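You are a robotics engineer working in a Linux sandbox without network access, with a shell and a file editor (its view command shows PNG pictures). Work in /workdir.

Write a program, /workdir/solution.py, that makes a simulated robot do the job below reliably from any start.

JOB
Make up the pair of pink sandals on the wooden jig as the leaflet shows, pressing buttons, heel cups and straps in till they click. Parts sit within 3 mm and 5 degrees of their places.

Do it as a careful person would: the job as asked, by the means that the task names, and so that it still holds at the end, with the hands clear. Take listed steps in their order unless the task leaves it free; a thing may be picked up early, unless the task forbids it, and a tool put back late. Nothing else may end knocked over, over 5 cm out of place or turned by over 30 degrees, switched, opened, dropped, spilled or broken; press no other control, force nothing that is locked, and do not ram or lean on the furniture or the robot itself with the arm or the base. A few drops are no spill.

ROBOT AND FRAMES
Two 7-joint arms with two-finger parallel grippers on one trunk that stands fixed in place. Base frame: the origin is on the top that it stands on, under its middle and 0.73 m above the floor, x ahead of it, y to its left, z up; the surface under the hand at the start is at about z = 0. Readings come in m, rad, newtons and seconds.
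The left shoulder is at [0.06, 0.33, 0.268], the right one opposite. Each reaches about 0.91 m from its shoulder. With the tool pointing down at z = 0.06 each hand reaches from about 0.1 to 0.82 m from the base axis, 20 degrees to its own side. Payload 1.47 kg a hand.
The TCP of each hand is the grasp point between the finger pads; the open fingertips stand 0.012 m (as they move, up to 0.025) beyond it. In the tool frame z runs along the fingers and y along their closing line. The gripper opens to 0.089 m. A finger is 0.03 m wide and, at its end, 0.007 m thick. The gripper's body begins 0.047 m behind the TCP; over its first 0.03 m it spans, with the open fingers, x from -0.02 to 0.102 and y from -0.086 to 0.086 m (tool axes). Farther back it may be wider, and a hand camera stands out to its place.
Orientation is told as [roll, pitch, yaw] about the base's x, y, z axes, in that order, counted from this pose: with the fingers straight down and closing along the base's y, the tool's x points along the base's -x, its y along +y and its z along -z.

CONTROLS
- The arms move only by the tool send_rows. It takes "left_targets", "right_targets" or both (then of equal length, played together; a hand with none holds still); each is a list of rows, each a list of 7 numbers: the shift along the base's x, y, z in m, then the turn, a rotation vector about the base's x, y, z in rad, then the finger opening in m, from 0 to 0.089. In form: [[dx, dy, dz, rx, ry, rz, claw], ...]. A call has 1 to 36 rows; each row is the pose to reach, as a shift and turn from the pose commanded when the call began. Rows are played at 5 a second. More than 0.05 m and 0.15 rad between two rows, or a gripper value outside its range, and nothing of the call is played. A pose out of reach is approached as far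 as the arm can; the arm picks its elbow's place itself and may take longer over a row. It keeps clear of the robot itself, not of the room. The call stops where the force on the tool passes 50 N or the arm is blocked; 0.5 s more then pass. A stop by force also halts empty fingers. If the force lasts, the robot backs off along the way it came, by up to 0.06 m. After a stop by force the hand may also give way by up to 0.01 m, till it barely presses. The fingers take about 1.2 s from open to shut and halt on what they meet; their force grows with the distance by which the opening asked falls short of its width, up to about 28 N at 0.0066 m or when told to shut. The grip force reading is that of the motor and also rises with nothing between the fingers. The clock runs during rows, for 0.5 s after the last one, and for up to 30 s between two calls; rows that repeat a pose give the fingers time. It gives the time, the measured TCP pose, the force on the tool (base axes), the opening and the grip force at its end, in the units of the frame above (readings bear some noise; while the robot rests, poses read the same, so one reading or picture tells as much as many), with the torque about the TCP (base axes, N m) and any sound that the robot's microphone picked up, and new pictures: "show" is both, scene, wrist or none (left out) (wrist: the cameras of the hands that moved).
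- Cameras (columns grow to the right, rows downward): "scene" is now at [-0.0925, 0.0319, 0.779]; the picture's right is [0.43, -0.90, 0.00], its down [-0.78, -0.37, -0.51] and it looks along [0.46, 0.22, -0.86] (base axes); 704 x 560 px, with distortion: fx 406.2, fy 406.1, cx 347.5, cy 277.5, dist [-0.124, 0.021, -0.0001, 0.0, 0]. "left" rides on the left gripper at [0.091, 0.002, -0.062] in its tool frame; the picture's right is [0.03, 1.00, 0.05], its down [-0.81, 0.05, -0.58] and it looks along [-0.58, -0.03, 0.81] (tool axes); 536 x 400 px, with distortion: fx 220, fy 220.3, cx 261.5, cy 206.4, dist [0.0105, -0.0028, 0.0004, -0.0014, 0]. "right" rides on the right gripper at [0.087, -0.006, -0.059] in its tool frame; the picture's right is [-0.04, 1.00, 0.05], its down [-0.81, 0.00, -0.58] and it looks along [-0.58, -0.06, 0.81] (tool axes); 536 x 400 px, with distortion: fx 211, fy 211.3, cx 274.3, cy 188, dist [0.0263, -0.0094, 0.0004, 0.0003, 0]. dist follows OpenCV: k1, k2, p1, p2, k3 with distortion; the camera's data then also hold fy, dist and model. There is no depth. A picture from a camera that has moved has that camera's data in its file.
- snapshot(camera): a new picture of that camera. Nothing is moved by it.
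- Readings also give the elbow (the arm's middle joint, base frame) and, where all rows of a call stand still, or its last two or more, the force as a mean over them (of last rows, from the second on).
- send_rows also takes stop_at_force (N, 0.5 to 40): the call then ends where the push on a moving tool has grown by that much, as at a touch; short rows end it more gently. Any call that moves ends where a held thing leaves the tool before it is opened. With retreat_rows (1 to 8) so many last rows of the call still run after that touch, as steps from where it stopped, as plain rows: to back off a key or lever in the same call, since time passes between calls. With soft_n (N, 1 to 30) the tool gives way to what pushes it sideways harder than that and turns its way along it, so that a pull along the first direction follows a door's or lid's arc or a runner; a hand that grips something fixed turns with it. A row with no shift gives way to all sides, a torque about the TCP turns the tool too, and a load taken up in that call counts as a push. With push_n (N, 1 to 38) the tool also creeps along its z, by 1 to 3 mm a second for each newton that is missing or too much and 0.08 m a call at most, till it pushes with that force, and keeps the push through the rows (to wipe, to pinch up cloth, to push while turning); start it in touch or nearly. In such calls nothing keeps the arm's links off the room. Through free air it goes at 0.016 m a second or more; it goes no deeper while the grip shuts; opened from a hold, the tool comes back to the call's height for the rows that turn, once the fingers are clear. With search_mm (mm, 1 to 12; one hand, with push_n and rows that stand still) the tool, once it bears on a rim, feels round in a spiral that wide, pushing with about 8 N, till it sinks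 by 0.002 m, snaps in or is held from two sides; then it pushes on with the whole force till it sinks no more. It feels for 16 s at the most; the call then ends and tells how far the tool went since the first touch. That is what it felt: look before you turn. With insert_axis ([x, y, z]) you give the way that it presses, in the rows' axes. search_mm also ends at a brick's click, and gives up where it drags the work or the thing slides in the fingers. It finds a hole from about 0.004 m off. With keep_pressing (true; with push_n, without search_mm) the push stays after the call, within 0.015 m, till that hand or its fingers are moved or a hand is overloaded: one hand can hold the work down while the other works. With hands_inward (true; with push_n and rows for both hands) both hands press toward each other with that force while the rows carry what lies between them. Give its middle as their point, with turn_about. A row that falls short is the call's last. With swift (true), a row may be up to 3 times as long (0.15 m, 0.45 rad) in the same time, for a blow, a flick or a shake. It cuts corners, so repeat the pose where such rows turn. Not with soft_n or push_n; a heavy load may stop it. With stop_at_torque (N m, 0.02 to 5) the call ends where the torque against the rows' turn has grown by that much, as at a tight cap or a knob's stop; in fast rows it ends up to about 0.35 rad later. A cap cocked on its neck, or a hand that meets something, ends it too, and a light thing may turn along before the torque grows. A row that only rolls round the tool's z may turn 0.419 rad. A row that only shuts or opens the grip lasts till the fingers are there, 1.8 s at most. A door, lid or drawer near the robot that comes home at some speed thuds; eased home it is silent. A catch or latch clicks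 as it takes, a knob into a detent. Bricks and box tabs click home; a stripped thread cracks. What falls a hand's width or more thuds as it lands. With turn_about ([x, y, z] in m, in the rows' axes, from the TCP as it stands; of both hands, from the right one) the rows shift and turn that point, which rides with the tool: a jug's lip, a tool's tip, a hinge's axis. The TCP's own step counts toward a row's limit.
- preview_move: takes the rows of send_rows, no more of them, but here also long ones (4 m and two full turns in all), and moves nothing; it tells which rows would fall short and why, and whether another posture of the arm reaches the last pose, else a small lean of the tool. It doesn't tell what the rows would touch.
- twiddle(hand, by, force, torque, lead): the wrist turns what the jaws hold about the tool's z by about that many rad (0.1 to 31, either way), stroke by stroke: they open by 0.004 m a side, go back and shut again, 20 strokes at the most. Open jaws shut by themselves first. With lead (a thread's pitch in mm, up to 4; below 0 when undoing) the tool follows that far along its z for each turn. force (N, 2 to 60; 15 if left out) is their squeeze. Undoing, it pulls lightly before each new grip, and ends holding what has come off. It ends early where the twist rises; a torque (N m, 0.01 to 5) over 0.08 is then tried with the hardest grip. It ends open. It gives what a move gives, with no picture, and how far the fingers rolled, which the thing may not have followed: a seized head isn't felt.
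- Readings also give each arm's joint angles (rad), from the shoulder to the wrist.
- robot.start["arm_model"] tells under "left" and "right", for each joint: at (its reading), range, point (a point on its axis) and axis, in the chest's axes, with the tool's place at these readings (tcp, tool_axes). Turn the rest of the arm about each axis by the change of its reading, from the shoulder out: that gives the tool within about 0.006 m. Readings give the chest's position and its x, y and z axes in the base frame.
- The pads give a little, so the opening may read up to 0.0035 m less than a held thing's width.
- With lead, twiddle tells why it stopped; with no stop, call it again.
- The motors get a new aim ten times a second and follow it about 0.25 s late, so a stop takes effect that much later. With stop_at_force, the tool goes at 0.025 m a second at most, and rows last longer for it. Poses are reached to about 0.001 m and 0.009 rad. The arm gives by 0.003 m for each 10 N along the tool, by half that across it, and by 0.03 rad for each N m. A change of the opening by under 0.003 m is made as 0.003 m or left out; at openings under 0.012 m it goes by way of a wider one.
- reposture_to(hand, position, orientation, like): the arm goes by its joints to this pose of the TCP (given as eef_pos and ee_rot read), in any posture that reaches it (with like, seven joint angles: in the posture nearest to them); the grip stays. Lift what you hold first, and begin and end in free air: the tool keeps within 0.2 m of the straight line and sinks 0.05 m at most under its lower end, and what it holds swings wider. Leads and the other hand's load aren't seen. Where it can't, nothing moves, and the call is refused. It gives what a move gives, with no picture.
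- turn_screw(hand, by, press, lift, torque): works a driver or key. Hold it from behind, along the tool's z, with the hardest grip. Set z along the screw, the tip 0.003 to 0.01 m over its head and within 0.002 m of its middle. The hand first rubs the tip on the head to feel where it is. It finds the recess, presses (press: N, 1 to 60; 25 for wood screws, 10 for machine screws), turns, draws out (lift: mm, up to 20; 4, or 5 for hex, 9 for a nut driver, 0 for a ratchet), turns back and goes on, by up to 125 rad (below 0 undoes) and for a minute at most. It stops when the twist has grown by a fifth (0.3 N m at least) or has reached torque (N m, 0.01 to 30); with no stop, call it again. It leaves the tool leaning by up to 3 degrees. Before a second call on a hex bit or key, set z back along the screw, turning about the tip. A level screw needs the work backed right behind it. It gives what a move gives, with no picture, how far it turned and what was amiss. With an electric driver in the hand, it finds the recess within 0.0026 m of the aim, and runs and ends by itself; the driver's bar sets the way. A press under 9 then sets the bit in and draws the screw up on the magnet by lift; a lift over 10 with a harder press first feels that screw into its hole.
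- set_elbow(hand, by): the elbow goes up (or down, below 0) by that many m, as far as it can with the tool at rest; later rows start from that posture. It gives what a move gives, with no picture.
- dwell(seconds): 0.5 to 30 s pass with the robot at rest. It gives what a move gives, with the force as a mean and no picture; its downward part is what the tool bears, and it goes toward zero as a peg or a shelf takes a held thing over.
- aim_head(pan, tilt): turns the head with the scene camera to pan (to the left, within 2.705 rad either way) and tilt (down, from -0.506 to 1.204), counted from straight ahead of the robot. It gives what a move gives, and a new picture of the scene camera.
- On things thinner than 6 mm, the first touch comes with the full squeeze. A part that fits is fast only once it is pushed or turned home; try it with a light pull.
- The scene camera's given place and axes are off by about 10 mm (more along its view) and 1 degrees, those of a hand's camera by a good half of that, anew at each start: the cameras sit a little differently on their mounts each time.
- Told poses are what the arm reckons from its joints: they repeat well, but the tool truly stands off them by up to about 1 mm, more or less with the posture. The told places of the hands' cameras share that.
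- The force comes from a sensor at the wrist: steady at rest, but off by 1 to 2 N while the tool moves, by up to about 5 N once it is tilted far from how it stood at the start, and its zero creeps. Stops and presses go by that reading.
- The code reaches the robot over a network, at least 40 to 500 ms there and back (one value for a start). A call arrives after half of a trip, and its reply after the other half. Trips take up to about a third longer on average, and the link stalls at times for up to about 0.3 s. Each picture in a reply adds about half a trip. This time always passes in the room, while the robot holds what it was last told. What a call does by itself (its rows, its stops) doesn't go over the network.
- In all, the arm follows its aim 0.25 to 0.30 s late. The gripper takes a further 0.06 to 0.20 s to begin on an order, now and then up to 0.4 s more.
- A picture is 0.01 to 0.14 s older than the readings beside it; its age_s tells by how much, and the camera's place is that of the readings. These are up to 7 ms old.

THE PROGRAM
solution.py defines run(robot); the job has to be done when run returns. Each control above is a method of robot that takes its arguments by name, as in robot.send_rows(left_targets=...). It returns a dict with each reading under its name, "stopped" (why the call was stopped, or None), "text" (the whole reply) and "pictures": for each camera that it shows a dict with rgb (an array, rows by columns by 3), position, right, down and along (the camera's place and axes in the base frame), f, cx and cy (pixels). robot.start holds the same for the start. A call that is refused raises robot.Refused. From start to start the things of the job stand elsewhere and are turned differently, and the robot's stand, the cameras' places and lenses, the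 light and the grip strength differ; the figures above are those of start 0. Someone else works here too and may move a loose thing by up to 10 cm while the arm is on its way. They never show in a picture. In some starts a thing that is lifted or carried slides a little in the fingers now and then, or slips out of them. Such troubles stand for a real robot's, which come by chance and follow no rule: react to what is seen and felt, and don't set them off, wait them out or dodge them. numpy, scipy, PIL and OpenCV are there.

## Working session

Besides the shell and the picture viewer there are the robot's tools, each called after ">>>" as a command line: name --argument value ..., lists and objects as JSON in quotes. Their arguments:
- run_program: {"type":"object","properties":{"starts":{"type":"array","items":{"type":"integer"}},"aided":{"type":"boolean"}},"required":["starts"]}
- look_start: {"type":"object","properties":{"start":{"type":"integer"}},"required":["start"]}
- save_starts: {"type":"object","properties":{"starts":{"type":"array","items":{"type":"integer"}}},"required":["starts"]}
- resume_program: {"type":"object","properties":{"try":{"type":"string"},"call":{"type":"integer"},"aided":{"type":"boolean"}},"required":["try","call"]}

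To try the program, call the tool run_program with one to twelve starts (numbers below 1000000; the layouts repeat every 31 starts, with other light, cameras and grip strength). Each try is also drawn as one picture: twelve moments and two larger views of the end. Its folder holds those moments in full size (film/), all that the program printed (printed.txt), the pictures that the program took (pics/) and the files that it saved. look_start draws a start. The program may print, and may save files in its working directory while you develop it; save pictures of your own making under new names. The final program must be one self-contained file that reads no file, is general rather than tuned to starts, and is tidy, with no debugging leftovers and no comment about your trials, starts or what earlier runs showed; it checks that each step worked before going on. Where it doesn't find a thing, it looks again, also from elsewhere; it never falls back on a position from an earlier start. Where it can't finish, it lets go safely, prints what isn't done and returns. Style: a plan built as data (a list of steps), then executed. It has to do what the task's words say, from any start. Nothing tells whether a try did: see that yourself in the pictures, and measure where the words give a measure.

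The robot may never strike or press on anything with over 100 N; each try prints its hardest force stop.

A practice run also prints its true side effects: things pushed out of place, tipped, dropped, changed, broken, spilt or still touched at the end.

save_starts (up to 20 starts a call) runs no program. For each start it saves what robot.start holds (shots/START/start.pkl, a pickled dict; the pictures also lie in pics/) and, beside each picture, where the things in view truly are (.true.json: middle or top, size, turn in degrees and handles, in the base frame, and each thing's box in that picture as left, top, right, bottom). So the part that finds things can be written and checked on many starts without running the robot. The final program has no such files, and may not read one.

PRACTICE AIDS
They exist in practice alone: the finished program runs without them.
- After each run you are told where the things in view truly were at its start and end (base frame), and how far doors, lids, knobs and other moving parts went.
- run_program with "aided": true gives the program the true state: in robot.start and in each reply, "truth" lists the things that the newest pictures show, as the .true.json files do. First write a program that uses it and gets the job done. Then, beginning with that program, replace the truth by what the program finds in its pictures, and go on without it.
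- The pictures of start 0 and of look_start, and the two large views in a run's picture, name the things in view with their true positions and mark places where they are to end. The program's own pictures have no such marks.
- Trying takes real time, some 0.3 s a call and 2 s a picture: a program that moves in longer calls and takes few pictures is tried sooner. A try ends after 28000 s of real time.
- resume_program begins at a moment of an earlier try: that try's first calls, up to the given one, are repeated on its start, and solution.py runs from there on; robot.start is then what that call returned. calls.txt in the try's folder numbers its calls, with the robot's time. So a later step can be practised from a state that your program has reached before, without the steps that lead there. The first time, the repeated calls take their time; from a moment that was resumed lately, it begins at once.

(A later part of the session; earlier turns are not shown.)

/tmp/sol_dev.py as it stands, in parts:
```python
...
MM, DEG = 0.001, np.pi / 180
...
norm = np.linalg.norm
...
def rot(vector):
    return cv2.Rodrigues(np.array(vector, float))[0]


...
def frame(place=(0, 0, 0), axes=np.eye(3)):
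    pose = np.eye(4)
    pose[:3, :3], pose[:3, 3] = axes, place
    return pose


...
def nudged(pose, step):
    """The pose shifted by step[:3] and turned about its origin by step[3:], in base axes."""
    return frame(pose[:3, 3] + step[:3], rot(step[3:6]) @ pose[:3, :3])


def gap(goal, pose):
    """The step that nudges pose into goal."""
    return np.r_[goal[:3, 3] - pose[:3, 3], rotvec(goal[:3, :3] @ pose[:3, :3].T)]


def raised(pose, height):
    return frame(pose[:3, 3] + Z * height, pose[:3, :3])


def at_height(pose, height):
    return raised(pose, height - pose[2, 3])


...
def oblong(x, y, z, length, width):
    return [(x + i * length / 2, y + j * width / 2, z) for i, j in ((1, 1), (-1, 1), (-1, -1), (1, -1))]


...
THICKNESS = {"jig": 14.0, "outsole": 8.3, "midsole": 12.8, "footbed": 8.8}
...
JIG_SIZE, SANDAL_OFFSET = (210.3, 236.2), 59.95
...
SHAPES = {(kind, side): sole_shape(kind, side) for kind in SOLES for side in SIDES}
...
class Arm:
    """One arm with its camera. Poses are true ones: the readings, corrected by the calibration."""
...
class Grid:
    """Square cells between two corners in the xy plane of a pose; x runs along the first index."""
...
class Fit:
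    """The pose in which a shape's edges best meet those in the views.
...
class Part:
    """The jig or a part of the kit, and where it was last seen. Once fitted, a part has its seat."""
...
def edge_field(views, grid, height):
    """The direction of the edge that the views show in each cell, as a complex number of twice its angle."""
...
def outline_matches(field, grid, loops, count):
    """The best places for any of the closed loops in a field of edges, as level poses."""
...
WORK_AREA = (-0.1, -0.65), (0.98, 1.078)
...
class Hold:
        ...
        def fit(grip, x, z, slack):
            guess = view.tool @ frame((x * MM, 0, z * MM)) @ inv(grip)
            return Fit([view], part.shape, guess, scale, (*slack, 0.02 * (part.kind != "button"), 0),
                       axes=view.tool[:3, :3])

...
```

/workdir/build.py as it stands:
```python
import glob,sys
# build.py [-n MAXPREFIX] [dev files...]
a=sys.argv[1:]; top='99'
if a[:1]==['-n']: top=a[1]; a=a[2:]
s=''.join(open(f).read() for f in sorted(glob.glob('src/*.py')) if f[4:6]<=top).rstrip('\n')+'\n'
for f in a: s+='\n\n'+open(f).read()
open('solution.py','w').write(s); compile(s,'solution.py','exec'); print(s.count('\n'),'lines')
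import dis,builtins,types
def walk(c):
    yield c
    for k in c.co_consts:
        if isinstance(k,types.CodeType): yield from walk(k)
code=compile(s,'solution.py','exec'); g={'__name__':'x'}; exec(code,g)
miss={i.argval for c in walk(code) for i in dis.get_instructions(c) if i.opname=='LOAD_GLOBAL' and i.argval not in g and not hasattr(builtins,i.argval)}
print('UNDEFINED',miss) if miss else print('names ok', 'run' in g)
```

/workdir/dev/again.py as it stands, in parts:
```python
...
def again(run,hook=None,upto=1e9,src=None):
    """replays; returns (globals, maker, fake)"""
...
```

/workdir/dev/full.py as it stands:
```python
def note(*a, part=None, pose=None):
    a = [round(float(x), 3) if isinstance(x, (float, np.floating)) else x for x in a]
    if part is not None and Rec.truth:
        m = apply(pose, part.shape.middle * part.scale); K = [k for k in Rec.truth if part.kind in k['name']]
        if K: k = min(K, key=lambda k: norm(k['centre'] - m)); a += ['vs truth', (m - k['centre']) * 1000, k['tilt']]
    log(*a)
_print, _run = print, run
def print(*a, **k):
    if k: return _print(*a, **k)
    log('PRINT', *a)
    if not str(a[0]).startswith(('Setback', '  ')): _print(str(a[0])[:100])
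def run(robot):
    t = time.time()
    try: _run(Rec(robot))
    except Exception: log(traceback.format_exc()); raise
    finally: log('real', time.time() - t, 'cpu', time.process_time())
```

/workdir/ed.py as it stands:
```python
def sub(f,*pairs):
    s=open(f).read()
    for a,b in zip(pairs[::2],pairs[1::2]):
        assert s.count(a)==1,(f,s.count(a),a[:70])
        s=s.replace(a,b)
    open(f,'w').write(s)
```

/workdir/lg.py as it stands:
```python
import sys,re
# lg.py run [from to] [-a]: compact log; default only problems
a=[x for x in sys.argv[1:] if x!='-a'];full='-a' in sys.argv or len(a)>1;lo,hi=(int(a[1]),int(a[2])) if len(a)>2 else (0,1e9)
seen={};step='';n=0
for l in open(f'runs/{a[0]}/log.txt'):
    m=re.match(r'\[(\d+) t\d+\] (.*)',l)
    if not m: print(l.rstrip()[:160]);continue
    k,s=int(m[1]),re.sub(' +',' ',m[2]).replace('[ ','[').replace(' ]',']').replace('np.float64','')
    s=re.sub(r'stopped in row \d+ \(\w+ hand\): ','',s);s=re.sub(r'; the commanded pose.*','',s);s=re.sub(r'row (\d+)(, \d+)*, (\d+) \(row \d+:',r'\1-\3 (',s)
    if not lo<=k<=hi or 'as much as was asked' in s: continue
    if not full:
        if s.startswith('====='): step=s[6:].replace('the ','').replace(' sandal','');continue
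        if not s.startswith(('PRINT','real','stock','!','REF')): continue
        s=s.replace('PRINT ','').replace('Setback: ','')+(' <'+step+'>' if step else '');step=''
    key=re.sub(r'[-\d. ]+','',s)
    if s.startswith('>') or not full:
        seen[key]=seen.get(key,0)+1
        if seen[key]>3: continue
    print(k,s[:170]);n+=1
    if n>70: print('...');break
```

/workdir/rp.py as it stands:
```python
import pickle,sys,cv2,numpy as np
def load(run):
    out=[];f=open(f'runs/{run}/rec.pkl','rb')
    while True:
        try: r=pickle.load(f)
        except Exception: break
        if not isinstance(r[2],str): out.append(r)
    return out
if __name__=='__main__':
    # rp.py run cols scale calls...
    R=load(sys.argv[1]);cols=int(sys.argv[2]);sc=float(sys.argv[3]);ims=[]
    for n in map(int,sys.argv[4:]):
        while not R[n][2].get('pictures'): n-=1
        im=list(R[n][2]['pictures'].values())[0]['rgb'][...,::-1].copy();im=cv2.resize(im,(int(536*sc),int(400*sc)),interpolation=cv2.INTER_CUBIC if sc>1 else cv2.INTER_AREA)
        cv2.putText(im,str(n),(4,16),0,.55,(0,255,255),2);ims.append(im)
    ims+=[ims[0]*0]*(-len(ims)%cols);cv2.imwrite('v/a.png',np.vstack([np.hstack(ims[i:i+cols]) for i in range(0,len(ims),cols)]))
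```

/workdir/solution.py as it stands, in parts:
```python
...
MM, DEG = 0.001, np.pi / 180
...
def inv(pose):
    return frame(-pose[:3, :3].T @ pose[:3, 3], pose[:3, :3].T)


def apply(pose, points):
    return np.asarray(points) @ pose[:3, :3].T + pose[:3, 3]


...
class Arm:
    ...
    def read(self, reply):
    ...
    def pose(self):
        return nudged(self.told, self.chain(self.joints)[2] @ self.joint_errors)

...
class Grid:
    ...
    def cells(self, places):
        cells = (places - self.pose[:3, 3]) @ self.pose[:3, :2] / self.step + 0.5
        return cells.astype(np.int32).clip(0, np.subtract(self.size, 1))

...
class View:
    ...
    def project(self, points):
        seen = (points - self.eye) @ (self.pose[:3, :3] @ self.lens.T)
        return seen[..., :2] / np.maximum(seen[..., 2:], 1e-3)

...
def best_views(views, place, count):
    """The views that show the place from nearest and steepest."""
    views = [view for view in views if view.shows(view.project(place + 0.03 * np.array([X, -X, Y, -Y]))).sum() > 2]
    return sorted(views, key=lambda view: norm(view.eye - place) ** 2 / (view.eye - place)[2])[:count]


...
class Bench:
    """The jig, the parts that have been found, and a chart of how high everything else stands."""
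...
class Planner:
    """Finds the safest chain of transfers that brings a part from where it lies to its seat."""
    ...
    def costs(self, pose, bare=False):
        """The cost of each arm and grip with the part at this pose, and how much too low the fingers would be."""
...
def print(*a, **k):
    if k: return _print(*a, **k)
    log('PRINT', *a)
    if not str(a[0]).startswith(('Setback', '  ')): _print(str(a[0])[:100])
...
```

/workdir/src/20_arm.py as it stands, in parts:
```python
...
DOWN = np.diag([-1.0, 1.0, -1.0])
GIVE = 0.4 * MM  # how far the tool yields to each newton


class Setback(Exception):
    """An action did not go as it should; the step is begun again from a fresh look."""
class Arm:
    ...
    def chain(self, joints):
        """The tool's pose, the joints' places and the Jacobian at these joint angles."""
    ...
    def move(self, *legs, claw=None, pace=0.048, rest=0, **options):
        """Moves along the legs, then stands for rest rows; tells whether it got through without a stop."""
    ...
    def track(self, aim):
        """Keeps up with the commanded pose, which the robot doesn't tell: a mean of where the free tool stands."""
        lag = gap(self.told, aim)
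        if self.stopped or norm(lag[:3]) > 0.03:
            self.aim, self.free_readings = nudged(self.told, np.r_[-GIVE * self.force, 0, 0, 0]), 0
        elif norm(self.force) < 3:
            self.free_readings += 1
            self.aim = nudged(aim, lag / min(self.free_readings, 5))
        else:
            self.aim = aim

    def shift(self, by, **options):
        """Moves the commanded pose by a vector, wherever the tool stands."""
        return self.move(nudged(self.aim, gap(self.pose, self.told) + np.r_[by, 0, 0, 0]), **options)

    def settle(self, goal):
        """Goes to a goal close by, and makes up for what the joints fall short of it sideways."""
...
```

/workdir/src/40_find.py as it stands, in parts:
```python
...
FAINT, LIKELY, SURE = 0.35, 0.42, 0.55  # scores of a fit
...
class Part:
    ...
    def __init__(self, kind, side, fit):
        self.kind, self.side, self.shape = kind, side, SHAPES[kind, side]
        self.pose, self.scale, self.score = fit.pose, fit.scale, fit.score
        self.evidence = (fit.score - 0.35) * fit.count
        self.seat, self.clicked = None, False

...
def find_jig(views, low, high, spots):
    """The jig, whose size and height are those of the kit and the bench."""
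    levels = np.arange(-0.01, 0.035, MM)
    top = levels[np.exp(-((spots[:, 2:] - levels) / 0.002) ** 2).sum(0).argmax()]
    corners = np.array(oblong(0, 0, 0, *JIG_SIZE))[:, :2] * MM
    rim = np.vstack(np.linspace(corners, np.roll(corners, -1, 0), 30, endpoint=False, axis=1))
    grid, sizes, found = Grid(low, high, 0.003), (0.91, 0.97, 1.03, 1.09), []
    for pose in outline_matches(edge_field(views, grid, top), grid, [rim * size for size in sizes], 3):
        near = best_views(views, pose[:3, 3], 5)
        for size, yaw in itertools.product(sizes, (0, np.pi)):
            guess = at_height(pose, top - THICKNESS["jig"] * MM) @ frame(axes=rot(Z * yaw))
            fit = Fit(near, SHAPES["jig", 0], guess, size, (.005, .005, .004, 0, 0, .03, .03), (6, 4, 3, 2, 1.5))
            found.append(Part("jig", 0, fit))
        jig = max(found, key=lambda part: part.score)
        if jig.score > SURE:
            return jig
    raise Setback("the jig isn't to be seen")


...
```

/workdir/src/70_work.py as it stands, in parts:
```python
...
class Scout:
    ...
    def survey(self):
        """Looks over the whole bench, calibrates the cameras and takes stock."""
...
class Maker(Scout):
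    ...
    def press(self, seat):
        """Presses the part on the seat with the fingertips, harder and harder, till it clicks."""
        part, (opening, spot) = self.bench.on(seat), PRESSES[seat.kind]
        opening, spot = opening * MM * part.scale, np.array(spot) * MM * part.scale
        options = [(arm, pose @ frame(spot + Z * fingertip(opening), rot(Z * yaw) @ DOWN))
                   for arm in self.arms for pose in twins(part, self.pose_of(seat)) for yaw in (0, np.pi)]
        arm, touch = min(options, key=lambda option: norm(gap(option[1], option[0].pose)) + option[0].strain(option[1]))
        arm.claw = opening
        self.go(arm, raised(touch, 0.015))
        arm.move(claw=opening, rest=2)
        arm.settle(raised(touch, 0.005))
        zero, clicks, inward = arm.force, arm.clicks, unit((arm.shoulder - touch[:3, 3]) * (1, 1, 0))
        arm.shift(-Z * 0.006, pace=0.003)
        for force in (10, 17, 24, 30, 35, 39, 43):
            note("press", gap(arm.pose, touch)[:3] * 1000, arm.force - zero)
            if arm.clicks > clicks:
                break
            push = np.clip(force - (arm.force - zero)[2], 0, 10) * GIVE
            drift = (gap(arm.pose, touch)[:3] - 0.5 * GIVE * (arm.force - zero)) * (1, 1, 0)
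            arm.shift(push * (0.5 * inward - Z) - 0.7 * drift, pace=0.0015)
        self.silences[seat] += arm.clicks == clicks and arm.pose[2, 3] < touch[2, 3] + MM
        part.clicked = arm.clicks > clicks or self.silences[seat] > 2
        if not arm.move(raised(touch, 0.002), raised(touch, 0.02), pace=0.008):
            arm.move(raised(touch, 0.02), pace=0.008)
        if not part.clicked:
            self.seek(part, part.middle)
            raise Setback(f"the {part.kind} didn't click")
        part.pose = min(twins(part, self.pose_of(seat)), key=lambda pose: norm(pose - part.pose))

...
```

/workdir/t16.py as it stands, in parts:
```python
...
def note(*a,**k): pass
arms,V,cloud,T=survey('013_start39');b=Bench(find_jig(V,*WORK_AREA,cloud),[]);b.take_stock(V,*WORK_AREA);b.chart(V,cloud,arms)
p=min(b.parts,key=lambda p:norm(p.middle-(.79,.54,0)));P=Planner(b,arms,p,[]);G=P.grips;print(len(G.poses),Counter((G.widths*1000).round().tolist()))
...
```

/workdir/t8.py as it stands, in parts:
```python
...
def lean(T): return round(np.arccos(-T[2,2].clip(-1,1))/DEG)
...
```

View /workdir/v/a.png

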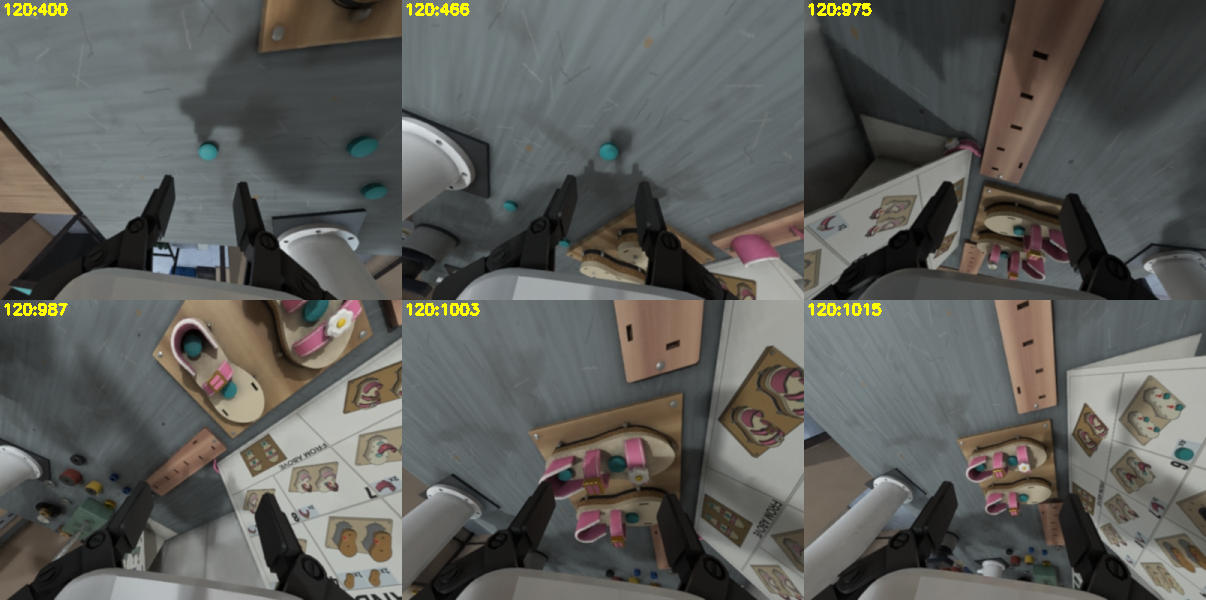

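```bash
cd /workdir && cat > t19.py <<'E'
exec(open('dev/again.py').read())
import copy
S={}
def hook(F):
    t=Planner.transfer
    def tr(self,seat):
        r=t(self,seat)
        if r is None:
            for a in self.arms: a.robot=None
            pickle.dump((self.bench,self.arms,self.part,seat,S),open('/tmp/stuck.pkl','wb'));raise Done
        return r
    Planner.transfer=tr
    ts=Bench.take_stock
    def t2(self,views,lo,hi): S[F.n]=list(views);return ts(self,views,lo,hi)
    Bench.take_stock=t2
again('024_start120',hook)
E
time OMP_NUM_THREADS=1 python t19.py | tail -3
cat > t20.py <<'E'
import pickle
exec(open('solution.py').read().split('\n\nimport pickle, time, traceback')[0])
np.set_printoptions(suppress=True,precision=3,linewidth=200)
def note(*a,**k): pass
b,arms,p,seat,S=pickle.load(open('/tmp/stuck.pkl','rb'));print(list(S),p.middle,p.score,apply(inv(b.jig.pose),p.middle))
P=Planner(b,arms,p,[]);G=P.grips
c,low=P.costs(p.pose);tools=p.pose@G.poses;lean=np.arccos(-tools[:,2,2].clip(-1,1))/DEG
for w in sorted(set(G.widths)):
  for a in (0,1):
    m=(G.widths==w)&(lean<68);k=np.flatnonzero(m&np.isfinite(c[a]));k=sorted(k,key=lambda i:c[a,i]+low[i]*1000)[:2]
    print(round(w*1000),a,m.sum(),[(round(lean[i]),round(float(c[a,i]),2),round(float(low[i])*1000.,1)) for i in k])
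r=P.relief;cc=b.grid.cells(p.middle);im=cv2.applyColorMap((np.sqrt(r.levels[SNUG]/.1)*255).clip(0,255).astype(np.uint8),cv2.COLORMAP_JET)
for q in b.grid.cells(p.skin): im[*q]=255
im=cv2.resize(im[cc[0]-40:cc[0]+40,cc[1]-40:cc[1]+40][::-1,::-1],(330,330),interpolation=0)
V=S[max(S)];ims=[]
for v in best_views(V,p.middle,2):
    u=v.project(p.middle);ims.append(cv2.resize(cv2.getRectSubPix(v.raw[...,::-1].copy(),(110,110),tuple(map(float,u))),(330,330),interpolation=2))
cv2.imwrite('v/a.png',np.hstack([im]+ims))
E
OMP_NUM_THREADS=1 python t20.py
```

```text
Setback: stopped in row 17 (right hand): the held thing left the tool; the commanded pose is now the measured one
Setback: the flower strap has left the fingers
Setback: stopped in row 13 (left hand): the held thing left the tool; the commanded pose is now the measured one
[52, 88, 323, 691, 900, 983, 995] [0.468 0.306 0.014] 0.505390712214109 [-0.008  0.058  0.02 ]
4 0 0 []
4 1 0 []
15 0 0 []
15 1 0 []
19 0 108 [(45, 0.97, 34.7), (30, 0.51, 42.7)]
19 1 108 [(45, 0.97, 34.7), (30, 0.51, 42.7)]
62 0 412 [(0, 0.85, 35.9), (0, 0.85, 35.9)]
62 1 412 [(15, 1.38, 38.0), (15, 1.38, 38.0)]
real	1m39.976s
user	1m38.890s
sys	0m3.939s
```

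View /workdir/v/a.png

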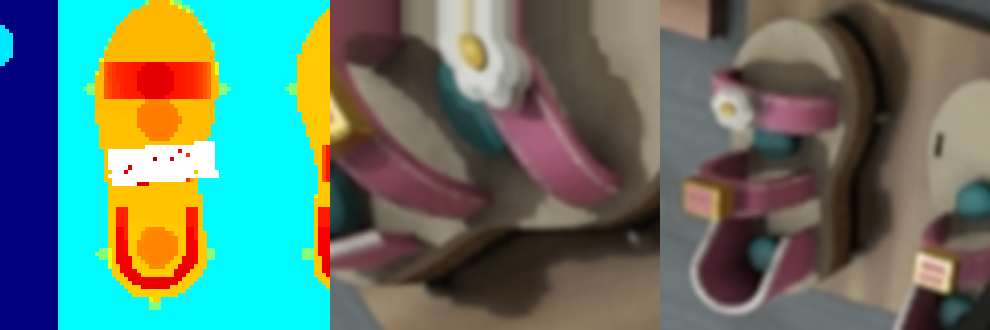

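```bash
cd /workdir && cat > t19.py <<'E'
exec(open('dev/again.py').read())
import copy
run=sys.argv[1];OUT=[]
def hook(F):
    t=Planner.transfer
    Arm.__getstate__=lambda s:{k:v for k,v in s.__dict__.items() if k!='robot'}
    def tr(self,seat):
        r=t(self,seat)
        if r is None: print(F.n,'NONE',self.part.middle*1000);pickle.dump((self.bench,self.arms,self.part,seat,LAST[0]),open(f'/tmp/stuck{F.n}.pkl','wb'))
        return r
    Planner.transfer=tr
    ts=Bench.take_stock;LAST=[0];TR={}
    def t2(self,views,lo,hi):
        LAST[0]=list(views);old=list(self.parts);ts(self,views,lo,hi)
        T=[k for r in F.R[max(0,F.i-60):F.i+1] if r[0]=='snapshot' for k in r[2]['truth']];o=[]
        for p in self.parts:
            if p in old: continue
            e=min([p.middle-k['centre'] for k in T if p.kind in k['name']],key=norm,default=np.ones(3))
            o.append((p.kind,p.score,p.evidence/(p.score-.35),e*1000))
            if norm(e)>.0035 or len(views)<7: print(F.n,len(views),p.kind,round(p.score,2),round(o[-1][2]),(e*1000).round(1))
        OUT.append((F.n,len(views),o))
    Bench.take_stock=t2
_p=print
def print(*a):
    if not str(a[0]).startswith('Setback'): _p(*a)
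again(run,hook);pickle.dump(OUT,open(f'/tmp/finds_{sys.argv[1]}.pkl','wb'))
E
(OMP_NUM_THREADS=1 python t19.py 024_start120 > /tmp/a.txt 2>&1 &  (for s in 94 98 99; do OMP_NUM_THREADS=1 python t19.py 024_start$s; done) > /tmp/b.txt 2>&1; wait); cut -c1-100 /tmp/a.txt /tmp/b.txt | head -70
```

```text
52 12 flower strap 0.64 14 [-18.1 421.3  26.9]
52 12 buckle strap 0.6 356 [-3.2  1.1  2. ]
52 12 heel cup 0.57 355 [-1.4  0.8  3.1]
88 21 button 0.71 74 [0.2 0.4 5.1]
323 3 footbed 0.84 757 [-0.5  0.   0.6]
691 3 button 0.75 79 [ 0.6 -0.2  1.7]
900 3 flower strap 0.76 345 [-0.7  0.5  0.6]
995 6 flower strap 0.51 27 [-50.4   7.4 -39.8]
995 NONE [467.62 306.41  14.25]
1071 12 flower strap 0.42 18 [298.8 742.7 -19.1]
1079 14 flower strap 0.43 17 [298.9 743.9 -20.6]
1079 NONE [ 816.93 1042.91   33.37]
1193 12 flower strap 0.58 14 [204.7 601.1 -21.6]
1258 12 flower strap 0.52 14 [297.8 743.8 -20.2]
1266 14 flower strap 0.44 15 [298.1 738.2 -20.8]
1266 NONE [ 816.05 1037.19   33.16]
1388 14 flower strap 0.58 17 [204.5 601.6 -23.1]
1452 12 flower strap 0.57 16 [287.7 732.2 -16.1]
1460 14 flower strap 0.61 16 [288.1 733.3 -16.6]
1460 NONE [ 806.14 1032.32   37.4 ]
Not done: place the flower strap of the right sandal; press the flower strap of the right sandal
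249 3 outsole 0.61 792 [0.6 0.4 0.4]
343 3 outsole 0.76 771 [-0.2 -0.3  0.4]
754 3 buckle strap 0.81 465 [-0.4  0.5  0.8]
804 3 buckle strap 0.72 460 [-0.1 -0.  -0.3]
Both sandals are made up.
160 3 outsole 0.79 549 [0.2 0.  0.1]
185 3 outsole 0.76 545 [ 0.8 -0.4 -0.4]
210 3 outsole 0.73 545 [-0.3  0.1 -0.1]
372 3 footbed 0.88 690 [0.9 0.1 0.1]
547 3 button 0.56 63 [-0.3 -0.3 -0.3]
717 3 heel cup 0.79 410 [0.4 0.  0.4]
Both sandals are made up.
192 3 midsole 0.72 640 [-0.5  0.5  0.1]
414 2 button 0.78 44 [-0.4 -0.4 -0.5]
443 3 button 0.77 113 [ 0.2 -0.1 -1.3]
483 3 button 0.66 78 [-0.4 -0.2 -1.1]
604 3 button 0.73 72 [-0.7 -0.1 -0.7]
Both sandals are made up.
```

```bash
cd /workdir
cat src/25_view.py | sed -n 1,175p
```

```text
# ---------------------------------------------------------------- pictures and calibration

def told_camera(picture):
    return frame(picture["position"], rot(rotvec(np.c_[picture["right"], picture["down"], picture["along"]])))


class Grid:
    """Square cells between two corners in the xy plane of a pose; x runs along the first index."""

    def __init__(self, low, high, step, pose=np.eye(4)):
        self.pose, self.step = pose @ frame((*low, 0)), step
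        self.size = tuple(round((b - a) / step) for a, b in zip(low, high))

    def places(self, cells):
        return cells * self.step @ self.pose[:3, :2].T + self.pose[:3, 3]

    def cells(self, places):
        cells = (places - self.pose[:3, 3]) @ self.pose[:3, :2] / self.step + 0.5
        return cells.astype(np.int32).clip(0, np.subtract(self.size, 1))

    def hull(self, places):
        """The cells that lie among these places."""
        corners = cv2.convexHull(self.cells(places)[:, ::-1].copy())
        return cv2.fillConvexPoly(np.zeros(self.size, np.uint8), corners, 1) > 0


class View:
    """A hand camera's picture, freed of lens distortion, and where it was taken from."""

    def __init__(self, arm, picture):
        self.arm, self.opening = arm, arm.opening
        self.lens = np.array([[picture["f"], 0, picture["cx"] - 0.5],
                              [0, picture.get("fy", picture["f"]), picture["cy"] - 0.5], [0, 0, 1]])
        height, width = picture["rgb"].shape[:2]
        warp = cv2.initUndistortRectifyMap(self.lens, np.array(picture.get("dist", np.zeros(5))), None,
                                           self.lens, (width, height), cv2.CV_32FC1)
        self.raw = cv2.remap(picture["rgb"], *warp, cv2.INTER_CUBIC, borderMode=cv2.BORDER_REPLICATE)
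        self.filled = (warp[0] > 0) & (warp[0] < width - 1) & (warp[1] > 0) & (warp[1] < height - 1)
        self.told = told_camera(picture) @ inv(arm.told_mount)
        self.jacobian = arm.chain(arm.joints)[2]
        self.features = None
        self.update()

    def update(self):
        """Takes up the arm's present calibration."""
        self.tool = nudged(self.told, self.jacobian @ self.arm.joint_errors)
        self.pose = self.tool @ self.arm.mount
        self.eye = self.pose[:3, 3]
        self.rgb = cv2.GaussianBlur(self.raw * self.arm.gains, (0, 0), 0.6)
        free = self.filled & (self.shadow(hand_shape(self.opening), self.tool, 1) == 0)
        self.free = cv2.erode(free.astype(np.uint8), np.ones((5, 5)), borderValue=0)
        pixels = np.indices(free.shape)[::-1, 2::4, 2::4]
        steepness = -unit(self.rays(pixels.reshape(2, -1).T))[:, 2].reshape(pixels.shape[1:]).astype(np.float32)
        self.steepness = (cv2.resize(steepness, free.shape[::-1]) - 0.3).clip(0) * self.free

    def project(self, points):
        seen = (points - self.eye) @ (self.pose[:3, :3] @ self.lens.T)
        return seen[..., :2] / np.maximum(seen[..., 2:], 1e-3)

    def rays(self, pixels):
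        return np.c_[pixels, np.ones(len(pixels))] @ np.linalg.inv(self.lens).T @ self.pose[:3, :3].T

    def shows(self, pixels):
        shown = (pixels > 0).all(-1) & (pixels < np.array(self.free.shape[::-1]) - 1).all(-1)
        columns, rows = pixels[shown].round().astype(int).T
        shown[shown] = self.free[rows, columns] > 0
        return shown

    def flatten(self, image, grid, height=0):
        """An image of this view laid onto a grid, and how well the view shows each cell."""
        plane = grid.pose @ frame(Z * height)
        warp = self.lens @ (inv(self.pose) @ plane)[:3, [1, 0, 3]] * (grid.step, grid.step, 1)
        return [cv2.warpPerspective(layer, warp, grid.size[::-1], flags=cv2.INTER_LINEAR | cv2.WARP_INVERSE_MAP)
                for layer in (image, self.steepness)]

    def tint(self, material):
        """For each pixel, from 0 to 1, how surely it has the material's colour."""
        red, green, blue = np.log(self.rgb + 10).transpose(2, 0, 1)
        red, blue = red - green, blue - green
        if material == "pink":
            return ((np.minimum(red + blue, 3 * (red - blue)) - 0.2) / 0.3).clip(0, 1)
        return ((-red - abs(blue + 0.03) - 0.17) / 0.2).clip(0, 1)

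    def shadow(self, shape, pose, scale):
        """The pixels that the shape would cover."""
        mask = np.zeros(self.raw.shape[:2], np.uint8)
        points = apply(pose, shape.points * scale)
        front = np.linalg.det((points - self.eye)[shape.faces]) < 0
        for corners in (self.project(points).clip(-2000, 2000) * 8).round().astype(np.int32)[shape.faces[front]]:
            cv2.fillConvexPoly(mask, corners, 1, shift=3)
        return mask


def balance_colours(arm, views):
    """Sets the camera's gains so that the bench top in front of the robot comes out a middle grey."""
    samples = [view.flatten(view.raw, Grid((0.05, -0.3), (0.5, 0.3), 0.005)) for view in views if view.arm is arm]
    levels = np.log(np.vstack([colours[weight > 0] for colours, weight in samples]) + 1.0)
    hues = levels - levels.mean(1, keepdims=True)
    hue = np.median(hues, 0)
    for _ in range(5):
        hue = hues[np.argsort(norm(hues - hue, axis=1))[:len(hues) // 3]].mean(0)
    arm.gains = (100 / np.exp(hue + np.median(levels))).astype(np.float32)


def feature_tracks(views):
    """Spots seen in three views or more: for each sighting its view, its spot and its camera ray."""
    for view in views:
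        if view.features is None:
            sift = cv2.SIFT_create(nfeatures=1000, contrastThreshold=0.012, enable_precise_upscale=True)
            spots, looks = sift.detectAndCompute(cv2.cvtColor(view.raw, cv2.COLOR_RGB2GRAY), view.free)
            rays = view.rays(np.array([spot.pt for spot in spots])) @ view.pose[:3, :3]
            view.features = rays, np.sqrt(looks / looks.sum(1, keepdims=True))
    groups = {}
    for (i, one), (j, other) in itertools.combinations(enumerate(views), 2):
        likeness = one.features[1] @ other.features[1].T
        a, b = np.arange(len(likeness)), likeness.argmax(1)
        clear = (likeness.argmax(0)[b] == a) & (1 - likeness[a, b] < 0.65 * (1 - np.partition(likeness, -2)[:, -2]))
        a, b = a[clear], b[clear]
        u, v = one.features[0][a] @ one.pose[:3, :3].T, other.features[0][b] @ other.pose[:3, :3].T
        across, base = np.cross(u, v), other.eye - one.eye
        depths = [(np.cross(base, ray) * across).sum(1) / ((across ** 2).sum(1) + 1e-12) for ray in (v, u)]
        meet = (abs(unit(across) @ base) < 0.03) & (np.minimum(*depths) > 0.06) & (np.maximum(*depths) < 0.8)
        for p, q in zip(a[meet], b[meet]):
            group = groups.get((i, p), {(i, p)}) | groups.get((j, q), {(j, q)})
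            groups.update(dict.fromkeys(group, group))
    tracks = sorted({tuple(sorted(group)) for group in groups.values()})
    tracks = [track for track in tracks if 3 <= len(track) == len(dict(track))]
    if len(tracks) < 30:
        raise Setback("the pictures have too little in common to calibrate the cameras")
    seen_in, spot, number = np.array([(i, k, p) for k, track in enumerate(tracks) for i, p in track]).T
    return seen_in, spot, np.array([views[i].features[0][p] for i, p in zip(seen_in, number)])


def calibrate(arms, views):
    """Finds how each camera sits on its hand and how far the joints misread; returns the spots located."""
    seen_in, spot, rays = feature_tracks(views)
    spreads = np.r_[[0.02] * 3, [0.03] * 3, [0.0008] * 7]
    firsts = np.flatnonzero(np.diff(spot, prepend=-1))

    def settings(state):
        return {arm: (nudged(arm.told_mount, values[:6]), values[6:])
                for arm, values in zip(arms, state.reshape(len(arms), -1) * spreads)}

    def locate(state):
        setting = settings(state)
        cameras = np.array([nudged(view.told, view.jacobian @ setting[view.arm][1]) @ setting[view.arm][0]
                            for view in views])[seen_in]
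        turns, eyes = cameras[:, :3, :3], cameras[:, :3, 3]
        sight = unit(np.einsum("nij,nj->ni", turns, rays))
        across = (np.eye(3) - sight[:, :, None] * sight[:, None]) * ((weights / depths) ** 2)[:, None, None]
        hold = np.add.reduceat(across, firsts) + 1e-9 * np.eye(3)
        places = np.linalg.solve(hold, np.add.reduceat(across @ eyes[:, :, None], firsts))[:, :, 0]
        seen = np.einsum("nji,nj->ni", turns, places[spot] - eyes)
        depth = np.maximum(seen[:, 2], 0.03)
        return (seen[:, :2] / depth[:, None] - rays[:, :2]) * views[0].lens[0, 0], depth, places, hold

    state, weights, depths = np.zeros(len(arms) * len(spreads)), np.ones(len(spot)), np.full(len(spot), 0.3)
    for spread in np.geomspace(24, 0.7, 14):
        misses, depths, _, _ = locate(state)
        weights = 1 / (1 + (misses ** 2).sum(1) / spread ** 2)
        misses, distances, _, hold = locate(state)
        trust = weights * (distances > 0.06) * (np.linalg.eigvalsh(hold)[spot, 0] > 0.1)
        slope = np.array([(locate(state + 1e-3 * e)[0] - misses) * trust[:, None] * 1e3 for e in np.eye(len(state))])
        slope, misses = slope.reshape(len(state), -1), (misses * trust[:, None]).ravel()
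        state -= np.linalg.solve(slope @ slope.T + 0.16 * np.eye(len(state)), slope @ misses + 0.16 * state)
    for arm, (mount, joint_errors) in settings(state).items():
        arm.mount, arm.joint_errors = mount, joint_errors
        balance_colours(arm, views)
    for view in views:
        view.update()
    misses, _, places, hold = locate(state)
    agreed = np.add.reduceat(norm(misses, axis=1) < 0.8, firsts) >= 3
    return places[agreed & (np.linalg.eigvalsh(hold)[:, 0] > 0.3)]
```

```bash
cd /workdir && cat > t21.py <<'E'
exec(open('dev/again.py').read())
def hook(F):
    Arm.__getstate__=lambda s:{k:v for k,v in s.__dict__.items() if k!='robot'}
    fj=find_jig
    def f2(views,lo,hi,spots):
        pickle.dump((views,spots),open(f'/tmp/jig{F.n}.pkl','wb'))
        levels = np.arange(-0.01, 0.035, MM);h=np.exp(-((spots[:, 2:] - levels) / 0.002) ** 2).sum(0)
        print(F.n,len(views),len(spots),'top',levels[h.argmax()],h[::3].round(),[(gap(a.mount,a.told_mount)*1000).round() for a in {v.arm for v in views}])
        grid=Grid(lo,hi,.003);print([p[:2,3] for p in outline_matches(edge_field(views,grid,levels[h.argmax()]),grid,[np.vstack(np.linspace(c:=np.array(oblong(0,0,0,*JIG_SIZE))[:,:2]*MM,np.roll(c,-1,0),30,endpoint=False,axis=1))*s for s in (.91,.97,1.03,1.09)],3)])
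        P=Part.__init__;sc=[]
        def p2(s,k,side,fit): P(s,k,side,fit);sc.append((round(float(fit.score),2),round(float(fit.scale),3),round(float(fit.pose[2,3])*1000)))
        Part.__init__=p2
        try: j=fj(views,lo,hi,spots);print(j.middle);return j
        finally: Part.__init__=P;print(sc[:8])
    globals()['find_jig']=f2
again(sys.argv[1],hook,220)
E
OMP_NUM_THREADS=1 python t21.py 024_start94
```

```text
  File "/workdir/t21.py", line 9
    grid=Grid(lo,hi,.003);print([p[:2,3] for p in outline_matches(edge_field(views,grid,levels[h.argmax()]),grid,[np.vstack(np.linspace(c:=np.array(oblong(0,0,0,*JIG_SIZE))[:,:2]*MM,np.roll(c,-1,0),30,endpoint=False,axis=1))*s for s in (.91,.97,1.03,1.09)],3)])
                                                                                                                                        ^^^^^^^^^^^^^^^^^^^^^^^^^^^^^^^^^^^^^^^^^^^^^
SyntaxError: assignment expression cannot be used in a comprehension iterable expression
```

```bash
cd /workdir && python - <<'E'
from ed import sub
sub('t21.py',"grid=Grid(lo,hi,.003);","c=np.array(oblong(0,0,0,*JIG_SIZE))[:,:2]*MM;grid=Grid(lo,hi,.003);","c:=np.array(oblong(0,0,0,*JIG_SIZE))[:,:2]*MM,","c,")
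E
OMP_NUM_THREADS=1 python t21.py 024_start94; for s in 93 95 97 98 99 100; do sed -i 's/hook,220/hook,53/' t21.py; OMP_NUM_THREADS=1 python t21.py 024_start$s | grep -v array; done
```

```text
52 12 242 top 0.009999999999999983 [ 1.  5.  8.  9. 12. 27. 40. 47. 10.  3.  2.  2.  7.  2.  2.  2.] [array([ 0., -3., -1., -8.,  4.,  6.]), array([-2., -7.,  7., 12., 10., 12.])]
[array([0.46, 0.31]), array([0.74, 0.63]), array([0.76, 0.82])]
[(0.14, 0.885, -2), (0.14, 0.892, -2), (0.28, 1.023, -5), (0.28, 1.019, -5), (0.27, 1.025, -5), (0.28, 1.021, -5), (0.27, 1.044, -5), (0.27, 1.043, -5)]
Setback: the jig isn't to be seen
106 12 237 top 0.010999999999999984 [ 2.  6. 18. 15. 10. 18. 33. 56. 15.  2.  2.  1.  4.  5.  7.  3.] [array([ 0., -3., -1., -7.,  4.,  7.]), array([-1., -8.,  6., 11., 11., 11.])]
[array([0.46, 0.31]), array([0.73, 0.64]), array([0.44, 0.67])]
[(0.34, 0.936, -3), (0.35, 0.936, -3), (0.27, 1.015, -4), (0.28, 1.014, -4), (0.28, 1.024, -4), (0.28, 1.02, -4), (0.27, 1.039, -4), (0.28, 1.023, -4)]
Setback: the jig isn't to be seen
160 12 284 top 0.009999999999999983 [ 0.  3.  8.  9.  9. 22. 31. 37. 12.  5.  1.  1.  2.  2.  4.  3.] [array([ 0., -3., -1., -8.,  4.,  7.]), array([-2., -7.,  7., 13., 11., 11.])]
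[array([0.46, 0.33]), array([0.41, 0.89]), array([0.44, 0.66])]
[0.46 0.33 0.01]
[(0.12, 0.989, -1), (0.91, 1.048, -4), (0.54, 1.051, -5), (0.91, 1.049, -4), (0.54, 1.052, -5), (0.91, 1.049, -4), (0.54, 1.052, -5), (0.91, 1.049, -4)]
217 26 373 top 0.010999999999999984 [ 1.  3. 14. 14.  9. 30. 40. 54. 22.  7.  1.  2.  3.  4.  5.  3.] [array([ 1., -3., -2., -7.,  4.,  8.]), array([-2., -7.,  6., 13., 11., 11.])]
[array([0.46, 0.33]), array([0.41, 0.89]), array([0.74, 0.63])]
[0.46 0.33 0.01]
[(0.07, 0.857, -1), (0.83, 1.051, -4), (0.54, 1.053, -5), (0.83, 1.051, -4), (0.54, 1.053, -5), (0.83, 1.051, -4), (0.54, 1.053, -5), (0.83, 1.051, -4)]
[0.45 0.37 0.01]
[(0.56, 1.022, -2), (0.91, 1.02, -2), (0.56, 1.022, -2), (0.91, 1.02, -2), (0.56, 1.022, -2), (0.91, 1.02, -2), (0.56, 1.022, -2), (0.91, 1.02, -2)]
[0.41 0.09 0.  ]
[(0.47, 0.967, -9), (0.66, 0.967, -9), (0.47, 0.967, -9), (0.66, 0.967, -9), (0.47, 0.967, -9), (0.66, 0.967, -9), (0.47, 0.967, -9), (0.66, 0.967, -9)]
[0.37 0.14 0.01]
[(0.71, 0.996, -7), (0.47, 0.997, -8), (0.71, 0.996, -7), (0.47, 0.998, -8), (0.71, 0.996, -7), (0.47, 0.998, -8), (0.7, 0.996, -7), (0.47, 0.998, -8)]
[ 0.39 -0.02  0.01]
[(0.55, 0.959, -6), (0.85, 0.959, -6), (0.55, 0.959, -6), (0.85, 0.959, -6), (0.55, 0.96, -6), (0.85, 0.959, -6), (0.55, 0.96, -6), (0.85, 0.959, -6)]
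[0.41 0.38 0.01]
[(0.58, 1.003, -4), (0.92, 1.001, -3), (0.58, 1.003, -4), (0.92, 1.001, -3), (0.58, 1.004, -4), (0.92, 1.001, -3), (0.58, 1.004, -4), (0.92, 1.001, -3)]
[0.41 0.42 0.01]
[(0.55, 0.944, -6), (0.91, 0.942, -5), (0.55, 0.944, -6), (0.91, 0.942, -5), (0.55, 0.944, -6), (0.91, 0.942, -5), (0.55, 0.944, -6), (0.91, 0.942, -5)]
```

```bash
cd /workdir && python - <<'E'
from ed import sub
sub('src/40_find.py','''    grid, sizes, found = Grid(low, high, 0.003), (0.91, 0.97, 1.03, 1.09), []
    for pose in outline_matches(edge_field(views, grid, top), grid, [rim * size for size in sizes], 3):
        near = best_views(views, pose[:3, 3], 5)
        for size, yaw in itertools.product(sizes, (0, np.pi)):
            guess = at_height(pose, top - THICKNESS["jig"] * MM) @ frame(axes=rot(Z * yaw))
            fit = Fit(near, SHAPES["jig", 0], guess, size, (.005, .005, .004, 0, 0, .03, .03), (6, 4, 3, 2, 1.5))
            found.append(Part("jig", 0, fit))
        jig = max(found, key=lambda part: part.score)
        if jig.score > SURE:
            return jig
    raise Setback("the jig isn't to be seen")
''','''    grid, found = Grid(low, high, 0.003), []
    field = edge_field(views, grid, top)
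    for size in np.linspace(0.9, 1.1, 9):
        for pose, yaw in itertools.product(outline_matches(field, grid, [rim * size], 2), (0, np.pi)):
            guess = at_height(pose, top - THICKNESS["jig"] * MM) @ frame(axes=rot(Z * yaw))
            fit = Fit(best_views(views, pose[:3, 3], 5), SHAPES["jig", 0], guess, size,
                      (.005, .005, .004, 0, 0, .03, .03), (9, 6, 4, 3, 2, 1.5))
            found.append(Part("jig", 0, fit))
    if not any(jig.score > SURE for jig in found):
        raise Setback("the jig isn't to be seen")
    return max(found, key=lambda jig: jig.score)
''','''        self.pose, self.scale, self.score = fit.pose, fit.scale, fit.score
        self.evidence = (fit.score - 0.35) * fit.count
''','''        self.pose, self.scale = fit.pose, fit.scale
        self.score = fit.score * min(1, fit.count / (2 * self.shape.radius / MM))  # a mere glimpse proves little
        self.evidence = (self.score - FAINT) * fit.count
''')
sub('src/20_arm.py','''GIVE = 0.4 * MM  # how far the tool yields to each newton
''','''GIVE = 0.27 * MM  # how far the wrist yields to each newton along the tool
JOINT_GIVE = np.array([0.75, 0.8, 1.6, 1.6, 1.6, 1, 0]) * 1e-3  # how far the joints yield to each newton metre
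''','''np.r_[-GIVE * self.force, 0, 0, 0]), 0''','''-self.yielding(self.force)), 0''','''    def shift(self, by, **options):
        """Moves the commanded pose by a vector, wherever the tool stands."""
        return self.move(nudged(self.aim, gap(self.pose, self.told) + np.r_[by, 0, 0, 0]), **options)
''','''    def yielding(self, force):
        """The step by which the tool gives way to a force."""
        jacobian, axis = self.chain(self.joints)[2], self.told[:3, 2]
        return jacobian @ (JOINT_GIVE * (force @ jacobian[:3])) + np.r_[GIVE * (force @ axis) * axis, 0, 0, 0]

    def shift(self, by, push=0, **options):
        """Moves the commanded pose by a vector, and then on by what it takes to push down so many newtons harder."""
        goal = nudged(self.aim, gap(self.pose, self.told) + np.r_[by, 0, 0, 0])
        return self.move([goal, nudged(goal, self.yielding(-Z * push))], **options)
''')
s=open('src/70_work.py').read()
a=s.index('        arm.settle(raised(touch, 0.005))');b=s.index('        self.silences[seat] +=')
s=s[:a]+'''        arm.settle(raised(touch, 0.005))
        zero, clicks = arm.force[2], arm.clicks
        for way, force in ((touch[2, 3] + MM - arm.pose[2, 3], 32), (0, 38), (0, 43)):
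            if arm.clicks == clicks:
                arm.shift(Z * way, max(force + zero - arm.force[2], 0), pace=0.007)
                note("press", gap(arm.pose, touch)[:3] * 1000, arm.force - Z * zero)
'''+s[b:]
open('src/70_work.py','w').write(s)
sub('src/70_work.py','''        if not arm.move(raised(touch, 0.002), raised(touch, 0.02), pace=0.008):
            arm.move(raised(touch, 0.02), pace=0.008)
''','''        if not arm.move(raised(touch, 0.002), raised(touch, 0.02)):
            arm.move(raised(touch, 0.02))
''')
E
python build.py dev/rec.py dev/full.py; cat dev/data.py; cat > t22.py <<'E'
import pickle,time
exec(open('dev/data.py').read())
def note(*a,**k): pass
def one(V,spots):
    t=time.time();j=find_jig(V,*WORK_AREA,spots);print(j.middle*1000,round(j.score,2),round(j.scale,3),round(time.time()-t,1))
for n in (106,160):
    one(*pickle.load(open(f'/tmp/jig{n}.pkl','rb')))
for s in (34,39,43,56,57,61):
    arms,V,cloud,T=survey(f'013_start{s}');one(V,cloud)
E
OMP_NUM_THREADS=1 python t22.py
```

```text
1859 lines
names ok True
exec(open('dev/replay.py').read())
import os
def survey(run,n=13):
    """views, calibrated (cached calibration)"""
    R=load(run)
    class Rb: start=R[0][2]
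    arms={k:Arm(Rb,k) for k in('left','right')};V=[];T={}
    for i,(name,kw,r) in enumerate(R):
        if 't' in r:
            for a in arms.values(): a.read(r)
        for t in r.get('truth') or []: T.setdefault((t['name'],tuple(np.round(t['centre'],2))),t)
        if name=='snapshot' and kw['camera'] in arms:
            V.append(View(arms[kw['camera']],r['pictures'][kw['camera']]));V[-1].n=i
            if len(V)==n: break
    f=f'runs/{run}/cal{n}.pkl'
    if not os.path.exists(f):
        cloud=calibrate(list(arms.values()),V);pickle.dump((cloud,[(a.mount,a.joint_errors) for a in arms.values()]),open(f,'wb'))
    cloud,S=pickle.load(open(f,'rb'))
    for a,s in zip(arms.values(),S): a.mount,a.joint_errors=s;balance_colours(a,V)
    for v in V: v.update()
    return list(arms.values()),V,cloud,[t for t in T.values() if 'leaflet' not in t['name']]
RUNS=[f'013_start{s}' for s in (34,39,43,56,57,61)]
[455.08 330.72   9.21] 0.83 1.048 4.3
[455.19 330.81   8.9 ] 0.91 1.049 4.2
[377.65 411.56   8.77] 0.8 1.003 4.3
[463.45 260.55  15.56] 0.86 1.04 4.2
[366.52  57.8    3.68] 0.72 0.971 4.1
[385.12  -7.22   1.86] 0.65 0.931 4.5
[329.18 478.51  10.54] 0.73 1.033 4.9
[455.08 258.6    6.12] 0.85 1.047 4.8
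```

```bash
cd /workdir && python lg.py 024_start120 190 275 | grep -v "held footbed" | cut -c1-150 | head -36; for s in 93 95 97 98 99 100; do echo == $s; python lg.py 024_start$s | grep -v "stock\|Both\|real" | cut -c1-90; done
```

```text
190 grip 55.908 56.2 [0.2 0.4 0.2]
193 held midsole 0.869 0.872 [-0.07 -0.19 0.46 -1.32 0.79 -3.98]
196 held midsole 0.869 0.869 [-0.09 -0.27 0.43 -0.67 0.92 -4.08]
199 held midsole 0.649 0.652 [-0.12 -0.21 0.34 -0.9 3.19 -2.8]
199 confirm outsole 0.667 340 [-0.24 0.28 0.08 -0.02 0.01 0.55] vs truth [0.07 0.2 0.55] 0
201 held midsole 0.673 0.685 [-0.17 -0.22 0.42 -1.49 1.83 -1.84]
205 held midsole 0.838 0.837 [-0.08 -0.04 0.24 0.65 -0.28 -1.51]
205 push midsole -1.0 0.143 [0.13 0.03 -0.05] [-0.7 0.5 2.6]
209 confirm midsole 0.88 192 [-0.22 -0.51 1.06 0.12 0.53 -2.95] vs truth [-0.11 -0.27 -0.15] 0
209 seated 1.433 [-0.21 -0.45 0.88 3.84 5.39 -5.68]
209 ===== place the footbed of the left sandal
209 transfer footbed left True 1.24 [0.48 0.62 -0.] [0.48 0.31 0.03] 0.056 0.369 1.193
212 confirm footbed 0.921 275 [0.07 -0.09 -0.09 -0.1 -0.2 0.47] vs truth [0.42 -0.49 0.63] 0
216 down [0.41 0.22 -0.36 2.13 0.8 1.49] [0.5 0.2 0.1]
218 grip 55.908 51.5 [0.4 0. 0.3]
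227 confirm outsole 0.546 101 [0.18 -0.38 0.01 0. 0. 6.51] vs truth [-0.46 0.44 0.63] 0
232 push footbed -1.0 14.799 [0.51 0.34 14.12] [0. 0. -0.4]
232 ! miss footbed (0, 0)
239 push footbed -1.0 15.235 [1.99 -0.32 14.67] [-0.4 0.1 -0.1]
239 ! miss footbed (1.2, 0)
247 push footbed 0.944 14.761 [-0.4 0.5 14.32] [0.2 0.2 -0.9]
247 ! miss footbed (-1.2, 0)
254 push footbed 0.928 16.364 [0.57 0.84 15.85] [0.3 0.3 -0.4]
254 ! miss footbed (0, 1.2)
259 push footbed 0.343 16.026 [0.3 -1.22 15.72] [0.6 0.4 -0.5]
259 ! miss footbed (0, -1.2)
267 ! slid footbed 0.517 0.908 [-0.02 -1.7 -4.69 2.69 -80.17 -9.68]
267 push footbed 0.643 17.412 [2.7 -0.34 16.94] [0.4 0.5 -0.5]
267 ! miss footbed (2.5, 0)
273 push footbed 6.007 16.492 [-2.13 1.31 16.04] [0.1 0.5 -0.4]
273 ! miss footbed (-2.5, 0)
273 PRINT Setback: the footbed didn't go onto its seat
== 93
117 ! slid outsole 0.373 0.753 [0.23 -1.58 -0.28 -1.45 -4. -10.66] <place outsole of left>
271 ! miss footbed (0, 0) <place footbed of right>
276 ! miss footbed (1.2, 0)
508 the heel cup wasn't where it was expected <place heel cup of right>
525 ! slid heel cup 0.438 0.794 [-1.18 -0.42 2.46 1.73 22.02 -7.94] <place heel cup of rig
== 95
430 ! slid heel cup 0.633 0.829 [-2.23 -0.09 4.02 -0.65 9.38 -0.98] <place heel cup of lef
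435 ! slid heel cup 0.668 0.857 [2.18 -0.09 -3.45 -1.4 1.15 -4.08]
570 a pose is beyond the right arm's reach <place buckle strap of right>
570 a pose is beyond the right arm's reach <place buckle strap of right>
584 the held thing left the tool <place buckle strap of right>
== 97
271 ! miss footbed (0, 0) <place footbed of left>
278 ! miss footbed (1.2, 0)
452 ! miss button (0, 0) <place button of right>
460 ! miss button (1.2, 0)
== 98
145 the held thing left the tool <place outsole of right>
170 the held thing left the tool <place outsole of right>
195 the held thing left the tool <place outsole of right>
357 the held thing left the tool <place footbed of right>
485 ! miss button (0, 0) <place button of left>
492 ! miss button (1.2, 0)
547 the button wasn't where it was expected <place button of right>
694 ! slid heel cup 0.659 0.785 [-1.96 0.24 4.57 0.69 3.08 -3.18] <place heel cup of right
717 the heel cup doesn't sit on its seat
902 ! miss buckle strap (0, 0) <place buckle strap of right>
906 ! miss buckle strap (1.2, 0)
== 99
177 the midsole has left the fingers <place midsole of left>
210 ! slid midsole 0.439 0.675 [1.97 0.28 2.52 2.75 -60.11 5.44] <place midsole of right>
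245 ! miss footbed (0, 0) <place footbed of left>
251 ! miss footbed (1.2, 0)
399 the fingers didn't close on the button <place button of right>
414 the button wasn't where it was expected <place button of right>
428 the held thing left the tool <place button of right>
483 the button wasn't where it was expected <place button of right>
525 ! miss button (0, 0) <place button of right>
533 ! miss button (1.2, 0)
589 the held thing left the tool <place button of right>
692 ! slid heel cup 0.677 0.8 [-1.9 -0.12 3.5 -0.48 35.62 -4.82] <place heel cup of left>
== 100
252 ! miss footbed (0, 0) <place footbed of right>
307 the fingers didn't close on the button <place button of left>
324 the button wasn't where it was expected <place button of left>
516 ! slid heel cup 0.64 0.76 [-2.99 0.62 4.46 -2.7 4.89 1.86] <place heel cup of right>
521 ! slid heel cup 0.613 0.832 [2.62 -0.38 -4.15 -0.66 -0.42 -4.64]
564 the heel cup didn't click <press heel cup of right>
576 ! slid heel cup 0.547 0.738 [-3.11 -0.2 4.47 -11.97 -44.44 -6.3] <place heel cup of ri
578 the held thing left the tool
```

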